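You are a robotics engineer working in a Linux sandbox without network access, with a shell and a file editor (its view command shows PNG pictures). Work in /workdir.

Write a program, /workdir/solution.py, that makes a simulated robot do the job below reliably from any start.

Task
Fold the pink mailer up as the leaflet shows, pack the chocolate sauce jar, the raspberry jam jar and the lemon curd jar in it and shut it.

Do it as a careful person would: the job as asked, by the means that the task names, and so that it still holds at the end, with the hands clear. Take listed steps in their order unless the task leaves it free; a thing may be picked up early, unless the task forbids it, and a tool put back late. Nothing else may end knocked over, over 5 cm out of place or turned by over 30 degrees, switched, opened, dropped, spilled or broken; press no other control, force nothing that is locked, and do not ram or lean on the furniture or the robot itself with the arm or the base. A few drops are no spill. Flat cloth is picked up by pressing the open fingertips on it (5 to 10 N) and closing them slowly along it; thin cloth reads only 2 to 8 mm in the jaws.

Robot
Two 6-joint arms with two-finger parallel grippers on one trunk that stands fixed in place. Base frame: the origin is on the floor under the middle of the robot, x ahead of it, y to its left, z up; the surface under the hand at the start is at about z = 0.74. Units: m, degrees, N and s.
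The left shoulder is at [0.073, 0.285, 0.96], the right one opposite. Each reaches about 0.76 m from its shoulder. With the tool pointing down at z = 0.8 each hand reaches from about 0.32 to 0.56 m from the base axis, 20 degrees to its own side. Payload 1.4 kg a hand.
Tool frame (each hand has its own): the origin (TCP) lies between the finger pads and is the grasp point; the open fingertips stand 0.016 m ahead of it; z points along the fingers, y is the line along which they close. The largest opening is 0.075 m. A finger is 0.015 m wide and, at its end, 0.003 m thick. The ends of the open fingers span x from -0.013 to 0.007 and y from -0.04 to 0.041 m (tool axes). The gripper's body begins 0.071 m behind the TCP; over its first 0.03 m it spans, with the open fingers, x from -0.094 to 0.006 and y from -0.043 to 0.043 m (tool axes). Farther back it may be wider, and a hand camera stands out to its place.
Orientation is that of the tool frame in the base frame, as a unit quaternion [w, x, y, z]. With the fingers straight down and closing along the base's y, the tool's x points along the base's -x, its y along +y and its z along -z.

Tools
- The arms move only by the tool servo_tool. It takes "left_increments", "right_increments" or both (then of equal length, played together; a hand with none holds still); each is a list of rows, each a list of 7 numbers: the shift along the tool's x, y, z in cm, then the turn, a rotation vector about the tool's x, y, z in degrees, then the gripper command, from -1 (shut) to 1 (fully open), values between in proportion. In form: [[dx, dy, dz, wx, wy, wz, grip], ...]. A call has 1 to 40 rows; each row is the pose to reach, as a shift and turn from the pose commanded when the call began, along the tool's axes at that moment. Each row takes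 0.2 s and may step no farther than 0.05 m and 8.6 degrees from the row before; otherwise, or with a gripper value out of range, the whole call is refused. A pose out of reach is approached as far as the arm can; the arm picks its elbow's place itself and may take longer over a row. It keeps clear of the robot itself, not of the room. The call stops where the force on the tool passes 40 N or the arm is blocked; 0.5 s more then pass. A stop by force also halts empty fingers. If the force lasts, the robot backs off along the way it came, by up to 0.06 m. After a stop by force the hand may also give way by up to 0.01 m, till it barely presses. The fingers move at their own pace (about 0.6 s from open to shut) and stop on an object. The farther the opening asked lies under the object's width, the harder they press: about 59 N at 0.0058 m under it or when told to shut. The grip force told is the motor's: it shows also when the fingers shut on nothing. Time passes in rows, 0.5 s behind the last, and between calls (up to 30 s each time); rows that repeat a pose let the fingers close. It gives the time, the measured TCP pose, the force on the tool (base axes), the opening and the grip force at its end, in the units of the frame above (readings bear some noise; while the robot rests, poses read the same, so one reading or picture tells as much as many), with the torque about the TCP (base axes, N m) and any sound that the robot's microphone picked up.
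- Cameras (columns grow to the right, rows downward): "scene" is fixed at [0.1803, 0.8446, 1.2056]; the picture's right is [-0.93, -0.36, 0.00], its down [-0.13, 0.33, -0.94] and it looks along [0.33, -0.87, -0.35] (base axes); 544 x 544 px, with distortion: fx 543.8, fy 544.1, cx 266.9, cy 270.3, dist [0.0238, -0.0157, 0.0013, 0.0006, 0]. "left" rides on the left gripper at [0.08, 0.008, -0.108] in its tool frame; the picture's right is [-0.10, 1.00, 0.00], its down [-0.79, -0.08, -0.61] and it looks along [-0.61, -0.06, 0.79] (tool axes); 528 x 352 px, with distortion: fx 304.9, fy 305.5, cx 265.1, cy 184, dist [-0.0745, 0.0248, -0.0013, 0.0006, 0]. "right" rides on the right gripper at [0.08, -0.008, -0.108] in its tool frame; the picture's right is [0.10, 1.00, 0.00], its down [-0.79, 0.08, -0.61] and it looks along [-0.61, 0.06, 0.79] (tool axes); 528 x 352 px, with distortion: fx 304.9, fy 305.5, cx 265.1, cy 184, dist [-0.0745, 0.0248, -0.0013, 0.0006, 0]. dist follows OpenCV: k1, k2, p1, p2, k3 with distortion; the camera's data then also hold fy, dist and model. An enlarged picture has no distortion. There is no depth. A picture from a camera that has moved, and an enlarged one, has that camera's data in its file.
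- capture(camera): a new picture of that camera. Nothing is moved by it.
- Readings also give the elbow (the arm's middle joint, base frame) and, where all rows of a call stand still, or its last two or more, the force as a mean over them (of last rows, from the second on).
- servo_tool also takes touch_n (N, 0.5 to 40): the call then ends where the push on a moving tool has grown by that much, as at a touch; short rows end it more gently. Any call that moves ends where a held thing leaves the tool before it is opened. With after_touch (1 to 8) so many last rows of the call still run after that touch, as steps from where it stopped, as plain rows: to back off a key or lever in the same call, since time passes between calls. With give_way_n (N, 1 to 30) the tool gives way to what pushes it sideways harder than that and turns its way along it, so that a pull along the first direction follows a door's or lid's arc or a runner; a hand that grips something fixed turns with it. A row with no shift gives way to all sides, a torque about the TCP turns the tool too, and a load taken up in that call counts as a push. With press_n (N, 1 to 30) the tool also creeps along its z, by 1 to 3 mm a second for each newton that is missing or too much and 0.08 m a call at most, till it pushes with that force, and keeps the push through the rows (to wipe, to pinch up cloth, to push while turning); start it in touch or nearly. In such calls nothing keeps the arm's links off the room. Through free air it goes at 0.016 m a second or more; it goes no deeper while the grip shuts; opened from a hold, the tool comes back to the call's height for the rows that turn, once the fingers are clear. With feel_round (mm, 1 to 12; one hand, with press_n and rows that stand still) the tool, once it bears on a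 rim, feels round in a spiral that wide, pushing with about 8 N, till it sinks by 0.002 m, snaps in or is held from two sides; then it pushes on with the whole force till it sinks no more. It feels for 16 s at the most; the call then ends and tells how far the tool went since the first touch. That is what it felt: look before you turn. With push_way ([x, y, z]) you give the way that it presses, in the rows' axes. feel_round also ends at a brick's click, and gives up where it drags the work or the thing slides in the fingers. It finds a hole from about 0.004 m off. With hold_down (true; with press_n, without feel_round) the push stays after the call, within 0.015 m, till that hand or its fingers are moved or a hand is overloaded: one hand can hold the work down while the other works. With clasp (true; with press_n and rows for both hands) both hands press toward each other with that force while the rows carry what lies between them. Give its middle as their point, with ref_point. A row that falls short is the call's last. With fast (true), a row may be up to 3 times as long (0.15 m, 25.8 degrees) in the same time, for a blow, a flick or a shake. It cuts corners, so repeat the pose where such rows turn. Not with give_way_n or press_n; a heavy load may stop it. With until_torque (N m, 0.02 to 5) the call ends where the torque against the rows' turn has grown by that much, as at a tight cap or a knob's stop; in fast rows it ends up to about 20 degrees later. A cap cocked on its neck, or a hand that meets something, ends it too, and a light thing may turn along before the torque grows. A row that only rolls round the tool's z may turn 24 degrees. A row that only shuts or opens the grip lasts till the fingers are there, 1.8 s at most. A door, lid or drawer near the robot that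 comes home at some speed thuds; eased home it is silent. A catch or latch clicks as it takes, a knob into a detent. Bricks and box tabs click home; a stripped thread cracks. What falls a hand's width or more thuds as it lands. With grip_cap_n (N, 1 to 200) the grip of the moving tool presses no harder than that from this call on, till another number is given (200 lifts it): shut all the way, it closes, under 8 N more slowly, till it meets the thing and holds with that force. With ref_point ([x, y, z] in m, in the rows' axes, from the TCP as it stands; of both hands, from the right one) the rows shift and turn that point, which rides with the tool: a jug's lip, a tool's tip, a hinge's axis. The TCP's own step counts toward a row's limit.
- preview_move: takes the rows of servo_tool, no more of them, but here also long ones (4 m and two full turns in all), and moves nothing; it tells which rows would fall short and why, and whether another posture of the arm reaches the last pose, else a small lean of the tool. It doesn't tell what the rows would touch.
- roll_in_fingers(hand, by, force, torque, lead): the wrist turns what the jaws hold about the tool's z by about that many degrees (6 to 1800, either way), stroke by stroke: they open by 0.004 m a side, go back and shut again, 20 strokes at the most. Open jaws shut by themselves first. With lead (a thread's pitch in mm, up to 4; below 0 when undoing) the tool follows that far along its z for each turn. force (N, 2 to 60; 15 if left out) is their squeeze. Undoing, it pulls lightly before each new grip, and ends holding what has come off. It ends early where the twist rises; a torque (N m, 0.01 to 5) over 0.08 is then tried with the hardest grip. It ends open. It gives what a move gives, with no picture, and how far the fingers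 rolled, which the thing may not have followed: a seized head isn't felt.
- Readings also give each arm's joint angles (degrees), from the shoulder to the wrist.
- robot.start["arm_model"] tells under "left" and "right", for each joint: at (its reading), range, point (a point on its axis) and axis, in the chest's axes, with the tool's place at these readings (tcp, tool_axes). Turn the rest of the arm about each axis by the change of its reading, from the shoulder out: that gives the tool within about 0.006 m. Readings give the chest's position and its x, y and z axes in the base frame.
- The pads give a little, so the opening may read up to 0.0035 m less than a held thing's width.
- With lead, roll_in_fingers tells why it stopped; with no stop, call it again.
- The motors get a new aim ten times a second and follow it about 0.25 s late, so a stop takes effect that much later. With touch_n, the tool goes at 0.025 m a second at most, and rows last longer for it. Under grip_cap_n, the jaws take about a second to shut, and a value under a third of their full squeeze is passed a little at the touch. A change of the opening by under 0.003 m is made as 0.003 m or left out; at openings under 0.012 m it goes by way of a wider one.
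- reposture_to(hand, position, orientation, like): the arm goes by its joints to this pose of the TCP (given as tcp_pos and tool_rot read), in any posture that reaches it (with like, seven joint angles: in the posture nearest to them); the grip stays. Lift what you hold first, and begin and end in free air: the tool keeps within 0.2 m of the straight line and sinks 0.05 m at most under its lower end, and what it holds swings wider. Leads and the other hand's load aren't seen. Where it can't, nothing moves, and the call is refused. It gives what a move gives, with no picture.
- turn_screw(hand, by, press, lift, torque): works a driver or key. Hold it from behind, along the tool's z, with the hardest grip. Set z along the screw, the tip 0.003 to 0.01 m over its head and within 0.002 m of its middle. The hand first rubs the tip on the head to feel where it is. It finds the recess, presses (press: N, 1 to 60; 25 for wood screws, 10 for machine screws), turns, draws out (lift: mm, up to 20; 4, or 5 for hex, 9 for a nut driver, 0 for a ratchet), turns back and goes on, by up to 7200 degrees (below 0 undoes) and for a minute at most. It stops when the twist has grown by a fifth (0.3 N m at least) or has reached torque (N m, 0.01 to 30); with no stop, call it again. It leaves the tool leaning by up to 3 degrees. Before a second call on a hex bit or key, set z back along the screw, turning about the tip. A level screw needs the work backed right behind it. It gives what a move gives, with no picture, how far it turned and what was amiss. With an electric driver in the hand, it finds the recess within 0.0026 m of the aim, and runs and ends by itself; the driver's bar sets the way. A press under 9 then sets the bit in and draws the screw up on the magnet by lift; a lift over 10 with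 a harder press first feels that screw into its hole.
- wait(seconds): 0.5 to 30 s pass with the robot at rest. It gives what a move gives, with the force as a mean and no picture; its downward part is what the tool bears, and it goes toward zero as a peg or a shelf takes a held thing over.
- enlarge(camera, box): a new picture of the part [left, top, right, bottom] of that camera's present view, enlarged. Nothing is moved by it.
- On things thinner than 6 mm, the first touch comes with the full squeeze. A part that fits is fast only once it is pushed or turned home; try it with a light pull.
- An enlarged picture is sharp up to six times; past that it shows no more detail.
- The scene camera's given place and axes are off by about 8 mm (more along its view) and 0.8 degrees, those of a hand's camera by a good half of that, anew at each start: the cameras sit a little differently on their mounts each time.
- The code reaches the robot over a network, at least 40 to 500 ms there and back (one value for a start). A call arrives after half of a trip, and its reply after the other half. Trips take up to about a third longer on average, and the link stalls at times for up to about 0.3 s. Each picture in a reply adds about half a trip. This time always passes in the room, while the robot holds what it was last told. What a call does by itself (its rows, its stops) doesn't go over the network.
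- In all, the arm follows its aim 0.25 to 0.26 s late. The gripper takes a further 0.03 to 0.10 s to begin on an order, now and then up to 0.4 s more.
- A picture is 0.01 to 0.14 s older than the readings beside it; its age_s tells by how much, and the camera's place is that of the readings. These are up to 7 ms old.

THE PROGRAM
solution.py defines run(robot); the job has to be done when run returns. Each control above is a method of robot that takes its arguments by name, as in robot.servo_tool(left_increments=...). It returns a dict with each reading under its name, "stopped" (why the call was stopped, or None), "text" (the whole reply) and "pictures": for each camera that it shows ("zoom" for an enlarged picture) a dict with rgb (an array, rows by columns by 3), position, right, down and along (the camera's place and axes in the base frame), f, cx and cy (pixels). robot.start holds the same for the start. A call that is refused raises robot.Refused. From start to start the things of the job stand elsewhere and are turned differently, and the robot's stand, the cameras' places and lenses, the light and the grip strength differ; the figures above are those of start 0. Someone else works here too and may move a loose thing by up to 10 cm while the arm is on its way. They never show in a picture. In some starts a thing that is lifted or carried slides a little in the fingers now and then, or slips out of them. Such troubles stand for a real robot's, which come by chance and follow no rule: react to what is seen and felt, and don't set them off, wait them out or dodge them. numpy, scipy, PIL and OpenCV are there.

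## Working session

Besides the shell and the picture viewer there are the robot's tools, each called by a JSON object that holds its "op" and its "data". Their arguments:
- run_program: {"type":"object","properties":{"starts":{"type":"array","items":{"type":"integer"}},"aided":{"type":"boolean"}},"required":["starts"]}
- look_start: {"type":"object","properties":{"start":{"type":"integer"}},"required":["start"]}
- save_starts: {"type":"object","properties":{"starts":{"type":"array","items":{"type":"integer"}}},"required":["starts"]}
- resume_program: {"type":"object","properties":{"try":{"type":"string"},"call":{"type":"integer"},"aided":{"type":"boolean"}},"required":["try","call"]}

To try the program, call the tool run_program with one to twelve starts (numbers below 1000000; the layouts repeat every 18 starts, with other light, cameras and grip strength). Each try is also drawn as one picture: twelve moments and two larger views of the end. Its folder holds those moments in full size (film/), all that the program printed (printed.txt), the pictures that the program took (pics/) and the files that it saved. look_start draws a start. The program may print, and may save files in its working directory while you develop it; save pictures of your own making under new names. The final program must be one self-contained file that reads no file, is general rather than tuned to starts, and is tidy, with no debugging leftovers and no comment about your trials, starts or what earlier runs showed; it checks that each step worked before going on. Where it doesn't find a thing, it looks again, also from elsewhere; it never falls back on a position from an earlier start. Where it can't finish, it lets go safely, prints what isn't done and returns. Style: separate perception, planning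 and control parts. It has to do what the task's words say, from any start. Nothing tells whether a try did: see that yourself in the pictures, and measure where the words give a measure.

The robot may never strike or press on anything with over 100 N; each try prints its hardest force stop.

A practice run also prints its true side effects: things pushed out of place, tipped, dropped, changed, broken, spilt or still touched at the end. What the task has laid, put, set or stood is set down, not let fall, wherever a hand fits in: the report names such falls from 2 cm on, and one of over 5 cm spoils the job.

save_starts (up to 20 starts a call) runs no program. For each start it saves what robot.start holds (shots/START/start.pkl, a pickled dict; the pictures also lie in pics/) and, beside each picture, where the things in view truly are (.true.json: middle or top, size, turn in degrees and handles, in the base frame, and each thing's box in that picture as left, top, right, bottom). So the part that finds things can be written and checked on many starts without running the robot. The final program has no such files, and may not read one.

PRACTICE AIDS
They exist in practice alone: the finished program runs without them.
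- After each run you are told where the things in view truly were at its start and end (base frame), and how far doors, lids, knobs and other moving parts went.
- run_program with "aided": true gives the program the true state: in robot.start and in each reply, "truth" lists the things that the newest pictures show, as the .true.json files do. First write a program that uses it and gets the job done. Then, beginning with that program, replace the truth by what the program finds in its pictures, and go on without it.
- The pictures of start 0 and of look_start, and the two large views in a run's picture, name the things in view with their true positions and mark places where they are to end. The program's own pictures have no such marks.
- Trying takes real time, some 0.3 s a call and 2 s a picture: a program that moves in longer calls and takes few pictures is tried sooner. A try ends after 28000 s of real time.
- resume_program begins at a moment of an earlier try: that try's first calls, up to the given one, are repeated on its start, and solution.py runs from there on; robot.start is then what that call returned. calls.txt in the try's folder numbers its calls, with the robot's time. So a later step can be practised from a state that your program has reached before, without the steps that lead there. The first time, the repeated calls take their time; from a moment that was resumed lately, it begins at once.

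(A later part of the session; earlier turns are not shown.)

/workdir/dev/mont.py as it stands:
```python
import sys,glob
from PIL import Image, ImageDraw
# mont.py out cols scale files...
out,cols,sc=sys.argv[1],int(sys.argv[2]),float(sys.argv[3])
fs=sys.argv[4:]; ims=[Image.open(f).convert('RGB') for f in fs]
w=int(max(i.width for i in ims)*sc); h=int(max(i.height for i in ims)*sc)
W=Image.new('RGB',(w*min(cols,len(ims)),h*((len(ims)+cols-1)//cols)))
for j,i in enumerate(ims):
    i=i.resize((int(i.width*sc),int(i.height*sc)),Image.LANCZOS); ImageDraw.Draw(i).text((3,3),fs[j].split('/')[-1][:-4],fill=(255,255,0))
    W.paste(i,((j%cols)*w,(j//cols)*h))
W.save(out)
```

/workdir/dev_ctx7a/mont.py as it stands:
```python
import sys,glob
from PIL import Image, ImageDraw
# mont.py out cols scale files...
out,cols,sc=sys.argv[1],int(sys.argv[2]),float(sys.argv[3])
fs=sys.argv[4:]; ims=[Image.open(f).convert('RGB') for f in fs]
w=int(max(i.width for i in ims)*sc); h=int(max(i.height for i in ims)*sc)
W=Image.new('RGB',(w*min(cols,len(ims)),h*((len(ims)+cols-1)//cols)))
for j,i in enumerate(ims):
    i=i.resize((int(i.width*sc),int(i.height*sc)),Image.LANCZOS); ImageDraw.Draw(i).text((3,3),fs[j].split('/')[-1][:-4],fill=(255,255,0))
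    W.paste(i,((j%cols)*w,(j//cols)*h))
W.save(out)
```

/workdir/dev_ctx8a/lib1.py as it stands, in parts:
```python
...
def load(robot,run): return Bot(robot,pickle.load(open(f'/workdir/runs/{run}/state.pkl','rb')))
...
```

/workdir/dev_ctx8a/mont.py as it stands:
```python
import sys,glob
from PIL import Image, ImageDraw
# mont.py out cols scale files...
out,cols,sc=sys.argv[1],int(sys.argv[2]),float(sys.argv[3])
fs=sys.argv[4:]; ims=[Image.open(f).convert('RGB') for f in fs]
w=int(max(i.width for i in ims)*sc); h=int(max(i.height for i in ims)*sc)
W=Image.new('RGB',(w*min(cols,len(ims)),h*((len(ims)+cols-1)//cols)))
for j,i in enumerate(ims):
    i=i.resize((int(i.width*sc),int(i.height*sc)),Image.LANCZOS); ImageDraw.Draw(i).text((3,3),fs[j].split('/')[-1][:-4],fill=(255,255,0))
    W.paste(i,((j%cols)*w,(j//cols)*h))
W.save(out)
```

```bash
cd /workdir; cat dev/harness.py dev/coll.py dev/l.sh; ls runs | tail -40; ls shots; cp -r dev dev_ctx8a
```

```text
"""Development only: counts calls, logs the truth, saves checkpoints."""
import pickle, os, re, time, traceback, sys
from s4_job import *
import s4_job
np.set_printoptions(precision=1, suppress=True, linewidth=170)
_log=None
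def log(*a):
    global _log
    if _log is None: _log=open('log.txt','w',buffering=1)
    print(*a,file=_log)
SHORT={'front wall':'front','back wall':'back','lid':'lid','tuck flap':'tuck','lid wing':'wing'}
def canon_name(n):
    n=n.replace('pink mailer ','').replace('lid wing','wing')
    return {'front wall':'front','back wall':'back','tuck flap':'tuck'}.get(n,n)
def abbr(n): return ''.join(w[:1] if w!='wing' else 'W' for w in n.split()) if ' ' in n else n
class Spy:
    def __init__(s,robot,n=0):
        s.r=robot; s.start=robot.start; s.Refused=robot.Refused; s.n=n; s.truth={}; s.ang={}; s.job=None; s.verbose=0; s.shots=[]; s.last=robot.start; s.see(robot.start)
    def see(s,r):
        for t in r.get('truth',[]):
            s.truth[t['name']]=t
            if 'now' in t and t['name'].startswith('pink'): s.ang[canon_name(t['name'])]=t['now']
    def __getattr__(s,name):
        if name.startswith('__'): raise AttributeError(name)
        f=getattr(s.r,name)
        def call(**k):
            r=f(**k); s.n+=1; s.see(r)
            if 'time' in r: s.last=r
            if r.get('stopped'): log(f'#{s.n} STOP',r['stopped'][:200])
            for l in r['text'].split('\n'):
                if not any(l.startswith(x) for x in('time','left_','right_','chest','left joints','right joints','stops so','stopped','new picture','picture')) and name!='capture' and name!='enlarge': log(f'#{s.n}  >',l.replace('out of reach, approached as far as the arm can','OOR')[:170])
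            return r
        return call
    def true_mailer(s):
        m=s.truth['pink mailer']; return Mailer((m['centre'][0]*1000,m['centre'][1]*1000,m['yaw']),{k:v for k,v in s.ang.items() if k in NAMES})
    def state(s):
        if 'pink mailer' not in s.truth: return ''
        m=s.truth['pink mailer']
        return '(%.0f %.0f %.0f%s) '%(m['centre'][0]*1000,m['centre'][1]*1000,m['yaw'],' tilt%.0f'%m['tilt'] if m.get('tilt',0)>1.5 else '')+' '.join('%s:%.0f'%(abbr(k),v) for k,v in s.ang.items() if abs(v)>1.5 and not (abs(v-90)<4.5 and k.split()[-1] in('wall','top','ear','front','back') and s.ang.get('left wall top',0)>70 and s.ang.get('right wall top',0)>70))
def rep(job,side,tag='',at=TIP):
    a=job.rig.arms[side]; s=job.rig.robot; m=job.mailer; at=np.multiply(at,(1,-side,1))
    f=m.pose[:3,:3].T@a.load*(-side,1,1)
    log(f'#{s.n}',tag,a.name[0],np.round(m.local(side,apply(a.pose,at))).astype(int),'miss',np.round(m.pose[:3,:3].T@a.miss(at)*(-side,1,1)).astype(int),'w%.0f/%.0f'%(a.opening,s.last[a.name+'_grasp_force']),'F',np.round(f).astype(int),s.state())
def checkpoint(job,tag=''):
    s=job.rig.robot; job.rig.robot=None
    pickle.dump((job,s.truth,s.ang),open(f'ck_{s.n}.pkl','wb')); job.rig.robot=s
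    m=job.mailer
    log(f'== CK {s.n} {tag} t={s.last.get("time")}',s.state())
    if m is not None: log('   believed',m.place,' '.join('%s:%.0f'%(abbr(k),v) for k,v in m.angles.items() if abs(v)>1.5))
def cheat(job):
    t=job.rig.robot.true_mailer(); job.mailer=Mailer(t.place+(4.5,.4,0),{**job.mailer.angles,**t.angles})
def jar_true(job,key):
    return [np.array(t['centre'][:2])*1000+(4.5,.4) for n,t in job.rig.robot.truth.items() if key in n and 'goal' not in n][0]
def begin(robot,run=None,call=0,cheating=False):
    if cheating: s4_job.cheat=cheat
    spy=Spy(robot,call)
    if run is None: job=Job(spy)
    else:
        job,truth,ang=pickle.load(open(f'/workdir/runs/{run}/ck_{call}.pkl','rb')); job.rig.robot=spy
        spy.truth={**truth,**spy.truth}; spy.ang={**ang,**spy.ang}
    spy.job=job
    look=Rig.look
    def spied(rig,side):
        v=look(rig,side); a=rig.arms[side]
        spy.shots.append(dict(n=spy.n,side=side,pic={k:getattr(v,k) for k in('rgb','focal','centre','distortion')},camera=v.camera,mount=a.mount,opening=a.opening,
            other=rig.arms[-side].pose,place=None if job.mailer is None else job.mailer.place,angles=None if job.mailer is None else dict(job.mailer.angles),truth=dict(spy.truth),ang=dict(spy.ang)))
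        pickle.dump(spy.shots,open('shots.pkl','wb')); return v
    Rig.look=spied
    s4_job.zoom=zoom; s4_job.note=log; s4_job.rep=rep; s4_job.checkpoint=checkpoint
    return job
def zoom(job,centre=(0,0,50),half=190):
    """enlarged scene picture around a point of the mailer"""
    s=job.rig.robot; p=job.scene; d=apply(job.mailer.pose,centre)/1000-np.array(p['position']); z=d@p['along']
    u,v,h=p['cx']+p['f']*(d@p['right'])/z,p['cy']+p['f']*(d@p['down'])/z,p['f']*half/1000/z
    s.enlarge(camera='scene',box=[int(max(0,u-h)),int(max(0,v-h)),int(min(543,u+h)),int(min(543,v+h))])
def load_view(s):
    p=s['pic']; return View(dict(rgb=p['rgb'],f=p['focal'][0],fy=p['focal'][1],cx=p['centre'][0],cy=p['centre'][1],dist=p['distortion']),s['camera'],s['mount'],s['opening'])

def guarded(f):
    def run(robot):
        try: f(robot)
        except Exception as e: log('FAILED',traceback.format_exc()[-420:])
    return run
"""Development only: clearance of the hand from the card."""
from s1_geom import *
from scipy.spatial import ConvexHull, Delaunay
from scipy.ndimage import distance_transform_edt
np.set_printoptions(precision=1, suppress=True, linewidth=170)
DT=np.array([distance_transform_edt(PANEL_MAP!=k)/2 for k in range(len(NAMES))])
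def surf(pts,step):
    pts=np.array(pts,float); h=ConvexHull(pts); out=[]
    for a,b,c in pts[h.simplices]:
        n=int(max(norm(a-b),norm(b-c),norm(a-c))/step)+1
        out+=[a+(b-a)*i/n+(c-a)*j/n for i in range(n+1) for j in range(n+1-i)]
    out=np.array(out); return out[np.unique(np.round(out/step*1.3),axis=0,return_index=True)[1]]
def box(x,y,z): return [(a,b,c) for a in x for b in y for c in z]
F1=surf([(5,0,16),(5,2.4,16),(-4,0,16),(-4,2.4,16),(5,7,-11),(5,0,-11),(-15,0,4),(-15,3,4),(-29,0,-11),(-29,5,-11)],2)
F2=surf([(5,7,-11),(5,1,-11),(-29,1,-11),(-29,5,-11),(5,22.4,-48),(5,2.5,-48),(-45,1.5,-27),(-76,2.5,-48),(-76,18,-48)],4)
F3=surf([(5,22.4,-48),(5,2.5,-48),(-76,2.5,-48),(-76,18,-48),(5,22.4,-71),(5,2.5,-71),(-94,2.5,-57),(-94,20,-57),(-94,20,-71),(-94,2.5,-71)],4)
FING=np.r_[F1,F2,F3]
cyl=lambda x,r,zs:[(x+r*np.cos(a),r*np.sin(a),z) for a in np.arange(0,6.28,.52) for z in zs]
BODY=np.r_[surf(box((-94,6),(-43,43),(-71,-101)),5),surf(cyl(-44,32,(-101,-200)),6)]
CAM=np.r_[surf(box((72,102),(-22,22),(-100,-135)),5),surf(box((0,72),(-8,8),(-110,-125)),5)]
def cloud(opening):
    f=FING+(0,opening/2,0); pts=np.r_[f,f*(1,-1,1),BODY,CAM]
    lab=np.r_[np.where(np.r_[FING,FING][:,2]>8,0,1),np.full(len(BODY),2),np.full(len(CAM),3)]
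    return pts,lab
LAB=['tip','finger','body','cam','wrist']
JARS=[]
SIDE=[LEFT]
HOUS=surf([(x,30*np.cos(a),30*np.sin(a)) for a in np.arange(0,6.28,.52) for x in (-45,76)],8)
def housing(pose):
    _,p,ax=arm_chain(SIDE[0],joints_for(SIDE[0],pose)[0]); x=-ax[4]
    if x@(p[4]-p[0])<0: x=-x
    y=np.cross(ax[5],x); return apply(inverse(pose),p[4]+HOUS@np.array([x,y,np.cross(x,y)]))
def distances(m,pose,opening):
    pts,lab=cloud(opening); h=housing(pose); pts=np.r_[pts,h]; lab=np.r_[lab,np.full(len(h),4)]; P=apply(inverse(m.pose)@pose,pts); fr=panel_frames(m.angles); D=[]
    for k in range(len(NAMES)):
        L=apply(inverse(fr[k]),P); c=np.round((L[:,:2]+MAP_ORIGIN)*2).astype(int); cc=np.clip(c,0,np.array(PANEL_MAP.shape[::-1])-1)
        D.append(np.hypot(DT[k][cc[:,1],cc[:,0]]+norm(c-cc)/2,np.maximum(np.abs(L[:,2])-1.5,0)))
    D.append(P[:,2]); D.append(np.min([np.hypot(np.maximum(norm(P[:,:2]-j)-22,0),np.maximum(P[:,2]-42,0)) for j in JARS]+[np.full(len(P),999)],axis=0)); return np.array(D),lab,pts
def clear(m,pose,opening,skip=()):
    """smallest clearance per hand part; skip: panels that the fingers may touch"""
    D,lab,pts=distances(m,pose,opening); out={}
    for j,l in enumerate(LAB):
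        d=D[:,lab==j].min(1)
        if j<2:
            for n in skip: d[(NAMES+['table','jar']).index(n)]=999
        out[l]=(round(float(d.min())),(NAMES+['table','jar'])[d.argmin()])
    return out
def show(m,spec,opening=0,skip=(),side=LEFT,**k):
    g=m.hand(side,*spec,**k); c=clear(m,g,opening,skip); W=arm_chain(side,joints_for(side,g)[0])[1]
    print(np.round(spec[0]).astype(int),spec[1:],'cf%d'%comfort(side,g),' '.join(f'{l}:{d}({n})' for l,(d,n) in c.items()),'W',W[5].round().astype(int))
def showg(m,goal,tag='',skip=(),side=LEFT):
    g=goal.pose; c=clear(m,g,goal.jaw or 0,skip); W=arm_chain(side,joints_for(side,g)[0])[1]
    print(tag,m.local(side,apply(g,goal.at)).round().astype(int),'cf%d'%comfort(side,g),' '.join(f'{l}:{d}({n})' for l,(d,n) in c.items()),'W',W[5].round().astype(int))
def guard(pose,opening=0):
    P=apply(pose,cloud(opening)[0][::7]); return np.maximum(P[:,0]-155,P[:,2]-855).min()
def room(pose,opening=0):
    """margin from the leaflet"""
    P=apply(pose,cloud(opening)[0][::7]); return np.maximum(580+.3*(P[:,2]-740)-P[:,0],80-P[:,1]).min()
def rate(side,poses):
    return round(min(comfort(side,p) for p in poses)),round(min(guard(p) for p in poses)),round(min(room(p) for p in poses))
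def table(f,side,xs,ys,yaws):
    for yaw in yaws:
        for y in ys: print('yaw',yaw,'y',y,' | '.join('%d: %3d %3d %3d'%(x,*rate(side,f(Mailer((x,y,yaw))))) for x in xs))
def skeleton(side,pose):
    p=arm_chain(side,joints_for(side,pose)[0])[1]
    return {'upper':(p[1],p[2]),'fore':(p[2],p[3]),'link':(p[3],p[4]),'hand':(p[4],apply(pose,(-44,0,-75))),'cam':(apply(pose,(0,0,-117)),apply(pose,(95,0,-117))),'finger':(apply(pose,(-44,0,-75)),apply(pose,(0,0,10)))}
RAD={'upper':40,'fore':35,'link':45,'hand':45,'cam':20,'finger':20}
def gap(pl,pr,n=2):
    A,B=skeleton(LEFT,pl),skeleton(RIGHT,pr); out=[]
    for a in A:
        for b in B:
            d=norm(np.linspace(*A[a],12)[:,None]-np.linspace(*B[b],12)[None]).min()
            out.append((round(d-RAD[a]-RAD[b]),a,b))
    return sorted(out)[:n]
#!/bin/bash
# l.sh [n pictures] [cols] [scale]
cd /workdir; d=$(ls -d runs/*/ | tail -1); cat $d/log.txt
[ -n "$1" ] && python3 dev/mont.py w/a.png ${2:-$1} ${3:-0.8} $(ls -v $d/pics/*.png | tail -$1)
exit 0
019_start9
020_start11
020_start7
020_start9
021_start9
022_start9
023_start9
024_start9
025_start9
026_start9
027_start9
028_start9
029_start9
030_start9
031_start9
032_start9
033_start9
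034_start9
035_start9
036_start9
037_start9
038_start9
039_start9
040_start9
041_start9
042_start9
043_start9
044_start9
045_start9
046_start9
047_start9
048_start9
049_start9
050_start9
051_start9
052_start9
053_start9
054_start9
055_start9
056_start9
0
1
10
11
12
13
14
15
16
17
2
3
4
5
6
7
8
9
```

```bash
cd /workdir; ls shots/0 shots/0/pics; python3 -c "
import json
for t in json.load(open('shots/0/pics/000_scene.true.json')) if False else []: print(t)
"; cat shots/0/pics/*scene*true.json | head -c 2500; python3 dev/mont.py w/a.png 3 0.9 start0/pics/000_scene.png start0/pics/000_left.png start0/pics/000_right.png
```

```text
shots/0:
pics
start.pkl

shots/0/pics:
000_left.json
000_left.png
000_left.true.json
000_right.json
000_right.png
000_right.true.json
000_scene.json
000_scene.png
000_scene.true.json
{"time_s": 0.0, "things": [{"name": "pink mailer", "centre": [0.353, -0.105, 0.741], "size": [0.206, 0.113, 0.003], "yaw": -123.0, "tilt": 0, "foot_top_z": [0.74, 0.743], "box": [298, 302, 419, 353]}, {"name": "chocolate sauce jar", "centre": [0.418, -0.403, 0.759], "size": [0.044, 0.044, 0.039], "yaw": 169.0, "tilt": 0, "foot_top_z": [0.74, 0.779], "box": [350, 252, 368, 274]}, {"name": "pink mailer inside", "top": [0.356, -0.107, 0.743], "size": [0.162, 0.086], "yaw": -123.0}, {"name": "raspberry jam jar", "centre": [0.463, 0.165, 0.759], "size": [0.044, 0.044, 0.039], "yaw": 155.0, "tilt": 0, "foot_top_z": [0.74, 0.779], "box": [236, 358, 264, 394]}, {"name": "lemon curd jar", "centre": [0.548, -0.35, 0.759], "size": [0.044, 0.044, 0.039], "yaw": 49.0, "tilt": 0, "foot_top_z": [0.74, 0.779], "box": [291, 252, 310, 272]}, {"name": "pink mailer front wall", "centre": [0.279, -0.057, 0.741], "moves": "turns", "axis": [0.55, 0.84, 0.0], "pivot": [0.305, -0.074, 0.741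], "now": 0.0, "shut_open": [90.0, 0.0], "box": [341, 323, 446, 369]}, {"name": "pink mailer left front ear", "centre": [0.348, 0.047, 0.741], "handles": [[0.362, 0.061, 0.741]], "moves": "turns", "axis": [0.84, -0.55, 0.0], "pivot": [0.333, 0.027, 0.741], "now": -0.0, "shut_open": [90.0, 0.0], "box": [320, 352, 366, 374]}, {"name": "pink mailer left outer wall", "centre": [0.426, 0.008, 0.741], "moves": "turns", "axis": [0.84, -0.55, 0.0], "pivot": [0.409, -0.018, 0.741], "now": -0.0, "shut_open": [90.0, 0.0], "box": [269, 328, 340, 365]}, {"name": "pink mailer right back ear", "centre": [0.357, -0.257, 0.741], "handles": [[0.343, -0.271, 0.741]], "moves": "turns", "axis": [-0.84, 0.55, 0.0], "pivot": [0.372, -0.237, 0.741], "now": 0.0, "shut_open": [90.0, 0.0], "box": [354, 290, 389, 302]}, {"name": "pink mailer right inner wall", "centre": [0.241, -0.276, 0.741], "handles": [[0.228, -0.295, 0.741]], "moves": "turns", "axis": [-0.84, 0.55, 0.0], "pivot": [0.258, -0.25, 0.741], "now": 0.0, "shut_open": [90.0, 0.0], "box": [400, 289, 459, 314]}, {"name": "pink mailer left wall top", "centre": [0.445, 0.037, 0.741], "moves": "turns", "axis": [0.84, -0.55, 0.0], "pivot": [0.444, 0.034, 0.741], "now": 0.0, "shut_open": [90.0, 0.0], "box": [269, 337, 309, 365]}, {"name": "pink mailer right wall top", "centre": [0.26, -0.247, 0.741], "moves": "turns", "axis": [-0.84, 0.55, 0.0], "pivot": [0.262, -0.244, 0.741], "now": 0.0, "shut_open": [90.0, 0.0], "box": [398, 296, 441, 314]}, {"name": "pink mailer 
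```

View /workdir/w/a.png

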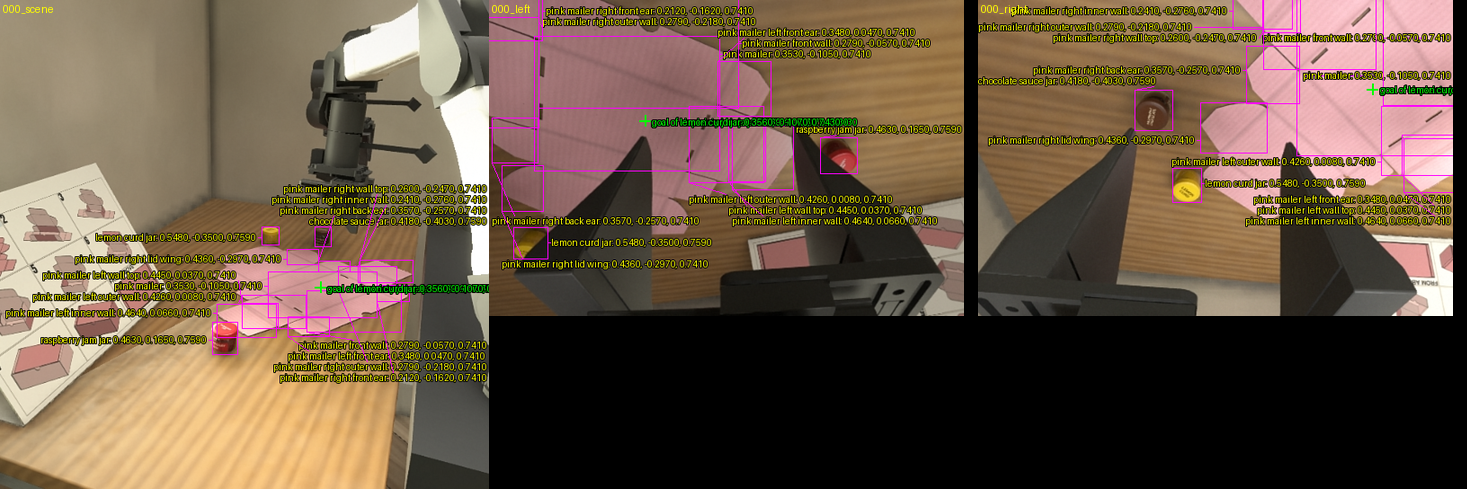

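```bash
cd /workdir; grep -h -B2 -A2 "OOR" runs/03[3-9]*/log.txt runs/04*/log.txt runs/05*/log.txt | cut -c1-230 | head -50; echo; cat runs/036_start9/log.txt | cut -c1-200 | head -60
```

```text
#166 hold l [-72  98   5] miss [ 1 -2  0] w0/42 F [ 1  0 12] (318 -25 -109) lfe:-9 front:87 rfe:-9
#167 sweep r [ 29 -51  55] miss [0 1 3] w2/56 F [ 0 -1 -3] (319 -25 -109 tilt10) lfe:-9 front:86 back:10 rfe:-9
#168  > right hand OOR: row 2 (row 2: the arm would meet the other arm; short by 0.005 m and 1.0 degrees)
#168  > the right forearm leant on something, up to 10 N
#169  > right hand OOR: row 1 (row 1: the arm would meet the other arm; short by 0.009 m and 3.0 degrees)
#169  > the right forearm leant on something, up to 11 N
#169 sweep r [ 34 -40  59] miss [-5 17 38] w2/56 F [ 1  0 -3] (320 -27 -108 tilt12) lfe:-9 front:86 back:10 rfe:-9
#170  > right hand OOR: row 1 (row 1: the arm would meet the other arm; short by 0.011 m and 5.0 degrees)
#170  > the right forearm leant on something, up to 9 N
#171  > the right forearm leant on something, up to 28 N
--
#172  > the right forearm leant on something, up to 12 N
#172 sweep r [ 36 -28  80] miss [-8 47 42] w2/56 F [ 0 -1 -4] (321 -30 -105 tilt21) lfe:-9 front:86 back:13 lid:8 rfe:-9
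#173  > right hand OOR: row 2 (row 2: the arm would meet the other arm; short by 0.015 m and 6.0 degrees)
#173  > the right forearm leant on something, up to 13 N
#173 sprung r [ 21 -42  82] miss [ 8  2 -6] w2/56 F [-1 -1 -3] (320 -30 -105 tilt21) lfe:-9 front:86 back:14 lid:7 rfe:-9
#174  > left hand OOR: row 1 (row 1: the arm would meet the other arm; short by 0.003 m and 1.0 degrees)
#174  > the right forearm leant on something, up to 10 N
#175  > left hand OOR: row 1 (row 1: the arm would meet the other arm; short by 0.02 m and 0.0 degrees)
#175  > the left forearm leant on something, up to 10 N
FAILED g.move({side: nudge(pose, (0, 0, -by, 0, 0, 0))}, step=20)
--
#223 sweep r [-63  -3 182] miss [1 1 0] w0/41 F [0 1 1] (293 -8 -123) lfe:-9 front:78 back:104 lid:7 rfe:-6 tuck:2
#225 sweep r [-60 -83 129] miss [-2 -3 -3] w0/41 F [0 3 2] (292 -8 -123) low:-2 lfe:-9 front:78 back:104 lW:-30 lid:8 rfe:-6 tuck:2
#226  > right hand OOR: row 2 (row 2: the arm would meet the robot's body; short by 0.005 m and 0.0 degrees)
#227  > right hand OOR: row 1 (row 1: the arm would meet the robot's body; short by 0.006 m and 3.0 degrees)
FAILED File "/workdir/dev/s3_ctl.py", line 132, in follow
    self.move({side: goal}, **options)
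--
== CK 230 back 160 t=425.5 (326 -21 -104) lfe:-9 lbe:-11 front:63 back:83 lid:6 rbe:-11 rfe:-9
   believed [ 330.5  -20.6 -104. ] front:63 back:83 lid:6 lfe:-9 lbe:-11 rfe:-9 rbe:-11
#232  > right hand OOR: row 2 (row 2: the arm would meet the robot's body; short by 0.005 m and 0.0 degrees)
#233  > right hand OOR: row 1 (row 1: the arm would meet the robot's body; short by 0.017 m and 2.0 degrees)
#234  > right hand OOR: row 1 (row 1: the arm would meet the robot's body; short by 0.006 m and 0.0 degrees)
#236 sweep r [-39 -83  62] miss [  4  -3 -25] w0/41 F [ 0 -1  1] (326 -21 -104) lfe:-9 lbe:-11 front:74 back:83 lid:6 rbe:-11 rfe:-9
#238 sweep r [-30 -41  72] miss [ -5 -12 -25] w0/42 F [-3 -2  1] (326 -21 -104) lfe:-9 lbe:-11 front:81 back:83 lid:6 rbe:-11 rfe:-9

#250 anchored r [-163  -65  113] miss [-2  0  2] w0/40 F [1 1 0] (326 -21 -104) lfe:-9 lbe:-11 front:81 back:82 lid:6 rbe:-11 rfe:-9
#265 dragged l [-196    1    5] miss [-1  0  0] w0/38 F [-1  0  6] (363 -8 -93) lfe:-9 lbe:-11 front:81 back:82 lid:6 rbe:-11 rfe:-9
#265 dragged r [-195   14    5] miss [ -2 -13  -1] w0/41 F [0 3 6] (363 -8 -93) lfe:-9 lbe:-11 front:81 back:82 lid:6 rbe:-11 rfe:-9
== CK 270 moved t=481.6 (362 -9 -93) lfe:-9 lbe:-11 front:81 back:82 lid:6 rbe:-11 rfe:-9
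   believed [366.5  -8.6 -93. ] front:81 back:82 lid:6 lfe:-9 lbe:-11 rfe:-9 rbe:-11
#274 hold l [-198    2    6] miss [ 1 -2 -1] w70/0 F [-1  1 19] (362 -9 -93) lfe:-9 lbe:-11 front:81 back:82 lid:6 rbe:-11 rfe:-9
#276 by front ear r [-128  -90   38] miss [ 0  0 -2] w0/40 F [-1  0  0] (362 -9 -93) lfe:-9 lbe:-11 front:80 back:82 lid:6 rbe:-11 rfe:-9
#277 sweep r [-135  -71   39] miss [-2 -1  0] w0/40 F [ 1 -2  0] (362 -9 -93) lfe:-9 lbe:-11 front:84 back:82 lid:6 rbe:-11 rfe:3
#279 sweep r [-137  -53   41] miss [0 4 2] w0/40 F [ 0 -2  0] (362 -9 -93) lfe:-9 lbe:-11 front:97 back:82 lid:6 rbe:-11 rfe:14
#281 sweep r [-125  -40   43] miss [ 5 10  3] w0/40 F [-2 -3  1] (365 -9 -93) lfe:-9 lbe:-11 front:113 back:82 riw:2 lid:6 rwt:2 rbe:-11 row:-6 rfe:16
#283 sweep r [-91 -26  47] miss [-5  1  0] w0/40 F [-2 -2  0] (368 -9 -92) lfe:-9 lbe:-11 front:129 back:82 lid:6 rbe:-11
#285 sweep r [-69 -27  48] miss [-6 -7 -3] w0/40 F [-2 -1  3] (368 -9 -92) lfe:-9 lbe:-11 front:127 back:74 lid:6 rbe:-11
#286 sweep r [-69 -28  48] miss [-6 -6 -3] w0/41 F [0 0 1] (368 -9 -92) lfe:-9 lbe:-11 front:125 back:74 lid:6 rbe:-11
#287 sprung r [-120  -41   47] miss [-5  8 -2] w0/41 F [ 0 -2  0] (368 -9 -92) lfe:-9 lbe:-11 front:109 back:74 lid:6 rbe:-11 rfe:5
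#291 by back ear r [-126   92   38] miss [ 0 -1 -1] w0/40 F [0 0 0] (368 -9 -92) lfe:-9 lbe:-11 front:97 back:74 lid:6 rbe:-11 rfe:2
#292 sweep r [-134   72   38] miss [-3  2  1] w0/41 F [0 3 0] (368 -9 -92) lfe:-9 lbe:-11 front:97 back:74 lid:6 rfe:2
#294 sweep r [-137   50   43] miss [ 1 -2  0] w0/41 F [ 0  3 -2] (366 -9 -93) lfe:-9 lbe:-11 front:97 back:74 lid:6 rbe:16 rfe:2
#296 sweep r [-122   37   46] miss [ 2 -8 -1] w0/40 F [-1  2 -1] (366 -9 -93) lfe:-9 lbe:-11 front:97 back:74 lid:6 rbe:50 row:-3 rfe:2
#298 sweep r [-112   44   48] miss [ 15 -20  -2] w0/40 F [-7  4  0] (364 -8 -93 tilt5) low:4 lfe:-8 lbe:-11 front:97 back:74 lid:6 rbe:59 row:-5 rfe:2
#300 STOP stopped in row 2 (left hand): the force on the tool passed its limit at 40 N (the readings are from after the stop); the commanded pose is now the measured one
FAILED "/workdir/dev/s3_ctl.py", line 80, in move
    rows = rows[self.play(rows[:40], options):]
                ~~~~~~~~~^^^^^^^^^^^^^^^^^^^^
  File "/workdir/dev/s3_ctl.py", line 109, in play
    raise Trouble(stopped or 'a pose was out of reach')
s3_ctl.Trouble: stopped in row 2 (left hand): the force on the tool passed its limit at 40 N (the readings are from after the stop); the commanded pose is now the measured one
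```

```bash
cd /workdir; ls runs/056_start9 runs/056_start9/* | head -40; tail -5 runs/056_start9/calls.txt | cut -c1-200; cat runs/031_start9/log.txt | cut -c1-200 | head -40; cat runs/033_start9/log.txt | cut -c1-200 | head -50
```

```text
runs/056_start9/calls.txt
runs/056_start9/ck_662.pkl
runs/056_start9/ck_668.pkl
runs/056_start9/ck_672.pkl
runs/056_start9/ck_684.pkl
runs/056_start9/film.png
runs/056_start9/log.txt
runs/056_start9/printed.txt
runs/056_start9/solution.py

runs/056_start9:
calls.txt
ck_662.pkl
ck_668.pkl
ck_672.pkl
ck_684.pkl
film
film.png
log.txt
pics
printed.txt
solution.py

runs/056_start9/film:
00_1080s.png
01_1080s.png
02_1080s.png
03_1137s.png
04_1137s.png
05_1137s.png
06_1137s.png
07_1137s.png
08_1137s.png
09_1140s.png
10_1140s.png
11_1140s.png

runs/056_start9/pics:
722_zoom.json
722_zoom.png
680 1131.9 s servo_tool
681 1135.6 s servo_tool
682 1136.9 s servo_tool
683 1139.8 s servo_tool
684 1140.0 s enlarge
#81 jar r [-259   77    8] miss [ 2 -1  0] w42/36 F [0 1 1] (389 13 -88) 
#90 jar r [-208  183    9] miss [1 2 0] w42/35 F [ 0 -1 -1] (389 13 -88) 
#107 dragged l [-151    2    2] miss [ 1 -2  1] w0/42 F [-2  4  5] (358 -26 -116) 
#107 dragged r [-151    1    3] miss [ 1 -1  0] w0/42 F [0 2 5] (358 -26 -116) 
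#122 dragged l [-152   -1    2] miss [2 1 1] w0/42 F [-1  0  4] (352 -28 -120) 
#122 dragged r [-149    1    3] miss [-1 -1  0] w0/43 F [0 2 4] (352 -28 -120) 
== CK 128 slanted t=189.4 (352 -28 -120) 
   believed [ 356.5  -27.6 -120. ] 
#133 down r [ 31 -52   6] miss [-2  2 -2] w74/0 F [ 0  1 21] (352 -28 -120) 
#134 close r [ 30 -52   6] miss [-1  2 -2] w70/8 F [ 0 -3 22] (352 -28 -120) 
#135 rolled r [ 29 -57   7] miss [ 0 -2  8] w42/0 F [2 4 9] (352 -29 -120) front:10
#137 down r [ 29 -57   5] miss [ 0  6 -1] w74/0 F [ 1 -1 22] (352 -29 -120) front:10
#138 close r [ 29 -59   6] miss [-1  5 -2] w62/12 F [-1 -5 22] (351 -28 -120) front:10
#139 rolled r [ 28 -59   8] miss [ 1  8 -1] w58/12 F [-2 -1 12] (352 -29 -120) front:65
#141 down r [ 29 -59   6] miss [ 0  8 -2] w74/0 F [ 1 -2 16] (352 -29 -120) front:28
#142 close r [ 29 -63   6] miss [ 0  5 -2] w54/8 F [ 0 -5 16] (349 -27 -120) front:28
#143 shut r [ 29 -64   6] miss [ 0  5 -2] w53/14 F [-1 -5 16] (349 -27 -120) front:28
#144 rolled r [ 27 -61   8] miss [2 2 7] w24/1 F [ 0 -2  7] (346 -26 -120) front:118
#146 down r [ 27 -64   6] miss [ 2 12 -2] w71/0 F [ 0 -2 18] (345 -25 -120) front:61
#147 close r [ 27 -65   6] miss [ 2  2 -2] w44/0 F [-1 -3 15] (344 -25 -120) front:61
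#148 shut r [ 27 -67   6] miss [  2 -17  -3] w2/18 F [-2  0 16] (344 -25 -120) front:83
#149 pinched r [ 24 -65   5] miss [5 9 1] w2/56 F [-4 -2  6] (346 -27 -119) front:90
#150 pinch rolled r [ 24 -60   6] miss [5 4 1] w2/56 F [ 1 -3 10] (349 -29 -120) front:111
#151 pinch rolled r [ 24 -54  29] miss [  4  -1 -23] w2/56 F [-6 -3 19] (353 -30 -120 tilt12) front:122 back:12
#152 pinch rolled r [ 29 -46  60] miss [  0 -10 -54] w3/56 F [-4  0 25] (359 -29 -121 tilt28) front:124 back:28
#156 out r [ -1 -69  88] miss [0 0 3] w24/0 F [-1  0  0] (352 -29 -120 tilt7) front:70 back:7
== CK 159 front t=302.8 (352 -29 -120 tilt7) front:70 back:7
   believed [ 356.5  -28.6 -120. ] front:70 back:7
#164 hold l [-68  -5   5] miss [ 1 -2  0] w56/0 F [-1  1 18] (351 -29 -120) front:70 back:7
#169 down r [-111   53    4] miss [ 0 -1  0] w69/0 F [ 1 -4 23] (351 -29 -120) front:70
#170 close r [-110   56    3] miss [0 0 1] w55/8 F [ 1  3 21] (351 -29 -120) front:70
#171 rolled r [-109   57    6] miss [-1  1  2] w40/0 F [ 1  0 14] (351 -29 -120) front:70
#173 down r [-111   58    4] miss [ 1 -7  0] w70/0 F [-1 -2 20] (351 -29 -120) front:70
#174 close r [-110   63    3] miss [ 0 -3  0] w48/10 F [-1  4 20] (351 -29 -120) front:70
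#175 rolled r [-109   63    6] miss [-1 -7  1] w38/0 F [ 0  4 10] (351 -29 -120) front:70
#177 down r [-109   63    4] miss [ -1 -12   0] w71/0 F [-1  0 21] (351 -29 -120) front:70
#178 close r [-111   67    3] miss [ 1 -5  0] w43/9 F [ 1  4 19] (351 -29 -120) front:70
#180 down r [-109   68    4] miss [ -1 -17   0] w70/0 F [ 0  2 20] (351 -29 -120) front:70
#181 close r [-110   69    3] miss [ 0 -6  1] w41/12 F [ 0  3 22] (351 -29 -120) front:70
#183 down r [-109   70    4] miss [ -1 -19   0] w69/0 F [-1  4 20] (351 -29 -120) front:70
#133 down r [ 31 -51   6] miss [-2  1 -2] w74/0 F [ 1  1 22] (352 -28 -120) 
#134 close r [ 31 -56   6] miss [-2  4 -2] w66/8 F [ 0 -4 22] (352 -28 -120) 
#135 rolled r [ 30 -60   7] miss [-1  3  6] w45/0 F [ 0 -1  9] (353 -29 -120) front:10
#137 down r [ 35 -60   6] miss [-6 10 -2] w74/0 F [ 0 -2 22] (353 -29 -120) front:9
#138 close r [ 35 -61   6] miss [-6  5 -2] w59/9 F [ 0 -5 22] (353 -29 -120) front:9
#139 rolled r [ 34 -58   8] miss [-5  8 -3] w58/10 F [-1 -1 11] (353 -30 -120) front:63
#141 down r [ 35 -58   6] miss [-6  6 -2] w72/0 F [ 0 -2 15] (353 -30 -120) front:28
#142 close r [ 34 -64   6] miss [-5  5 -2] w54/9 F [ 1 -6 16] (348 -28 -120) front:28
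#143 shut r [ 34 -64   6] miss [-5  5 -2] w54/9 F [ 0 -4 16] (348 -28 -120) front:28
#144 rolled r [ 34 -47  11] miss [-5 -5 -4] w46/9 F [ 0  3 14] (362 -36 -121) front:85
#146 down r [ 33 -48   7] miss [-4 -3 -3] w72/0 F [ 0  2 17] (362 -36 -121) front:42
#147 close r [ 32 -61   6] miss [-3 -3 -2] w42/4 F [ 0 -2 16] (350 -29 -120) front:45
#148 shut r [ 33 -62   6] miss [ -4 -21  -3] w2/19 F [ 1 -1 16] (347 -28 -120) front:82
#149 pinched r [ 30 -61   6] miss [-2  4  2] w2/56 F [-2 -1  5] (349 -29 -119) front:88
#154 regripped r [ 29 -72  32] miss [ 0  0 -1] w2/56 F [-1  1  1] (354 -33 -120) front:60
#156 pinch rolled r [ 29 -32  26] miss [ 0 -1 -1] w2/56 F [-4 -2  7] (355 -32 -119) front:134
#157 pinch rolled r [ 29 -27  22] miss [-1 -1 -3] w2/56 F [-3  1 15] (357 -32 -118) lfe:-9 front:142 rfe:-9
#158 pinch rolled r [ 35 -20  26] miss [ -6  -5 -12] w3/56 F [ 0  0 10] (363 -30 -119 tilt4) lfe:-22 front:147 back:4 rfe:-22
== CK 159 front t=294.3 (355 -33 -120) lfe:-9 front:88 rfe:-9
   believed [ 356.5  -27.6 -120. ] front:84
#162 carried r [ 28 -58  36] miss [ 0  0 -1] w2/56 F [-2 -1  0] (319 -26 -109) lfe:-9 front:87 rfe:-9
#166 hold l [-72  98   5] miss [ 1 -2  0] w0/42 F [ 1  0 12] (318 -25 -109) lfe:-9 front:87 rfe:-9
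#167 sweep r [ 29 -51  55] miss [0 1 3] w2/56 F [ 0 -1 -3] (319 -25 -109 tilt10) lfe:-9 front:86 back:10 rfe:-9
#168  > right hand OOR: row 2 (row 2: the arm would meet the other arm; short by 0.005 m and 1.0 degrees)
#168  > the right forearm leant on something, up to 10 N
#169  > right hand OOR: row 1 (row 1: the arm would meet the other arm; short by 0.009 m and 3.0 degrees)
#169  > the right forearm leant on something, up to 11 N
#169 sweep r [ 34 -40  59] miss [-5 17 38] w2/56 F [ 1  0 -3] (320 -27 -108 tilt12) lfe:-9 front:86 back:10 rfe:-9
#170  > right hand OOR: row 1 (row 1: the arm would meet the other arm; short by 0.011 m and 5.0 degrees)
#170  > the right forearm leant on something, up to 9 N
#171  > the right forearm leant on something, up to 28 N
#171 sweep r [ 36 -28  80] miss [-8 47 42] w2/56 F [ 0 -2 -3] (321 -30 -105 tilt21) lfe:-9 front:86 back:13 lid:8 rfe:-9
#172  > the right forearm leant on something, up to 12 N
#172 sweep r [ 36 -28  80] miss [-8 47 42] w2/56 F [ 0 -1 -4] (321 -30 -105 tilt21) lfe:-9 front:86 back:13 lid:8 rfe:-9
#173  > right hand OOR: row 2 (row 2: the arm would meet the other arm; short by 0.015 m and 6.0 degrees)
#173  > the right forearm leant on something, up to 13 N
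#173 sprung r [ 21 -42  82] miss [ 8  2 -6] w2/56 F [-1 -1 -3] (320 -30 -105 tilt21) lfe:-9 front:86 back:14 lid:7 rfe:-9
#174  > left hand OOR: row 1 (row 1: the arm would meet the other arm; short by 0.003 m and 1.0 degrees)
#174  > the right forearm leant on something, up to 10 N
#175  > left hand OOR: row 1 (row 1: the arm would meet the other arm; short by 0.02 m and 0.0 degrees)
#175  > the left forearm leant on something, up to 10 N
FAILED g.move({side: nudge(pose, (0, 0, -by, 0, 0, 0))}, step=20)
    ~~~~~~~~~~~~~^^^^^^^^^^^^^^^^^^^^^^^^^^^^^^^^^^^^^^^^^^^^^^^^^^^^
  File "/workdir/dev/s3_ctl.py", line 80, in move
    rows = rows[self.play(rows[:40], options):]
                ~~~~~~~~~^^^^^^^^^^^^^^^^^^^^
  File "/workdir/dev/s3_ctl.py", line 109, in play
    raise Trouble(stopped or 'a pose was out of reach')
s3_ctl.Trouble: a pose was out of reach
```

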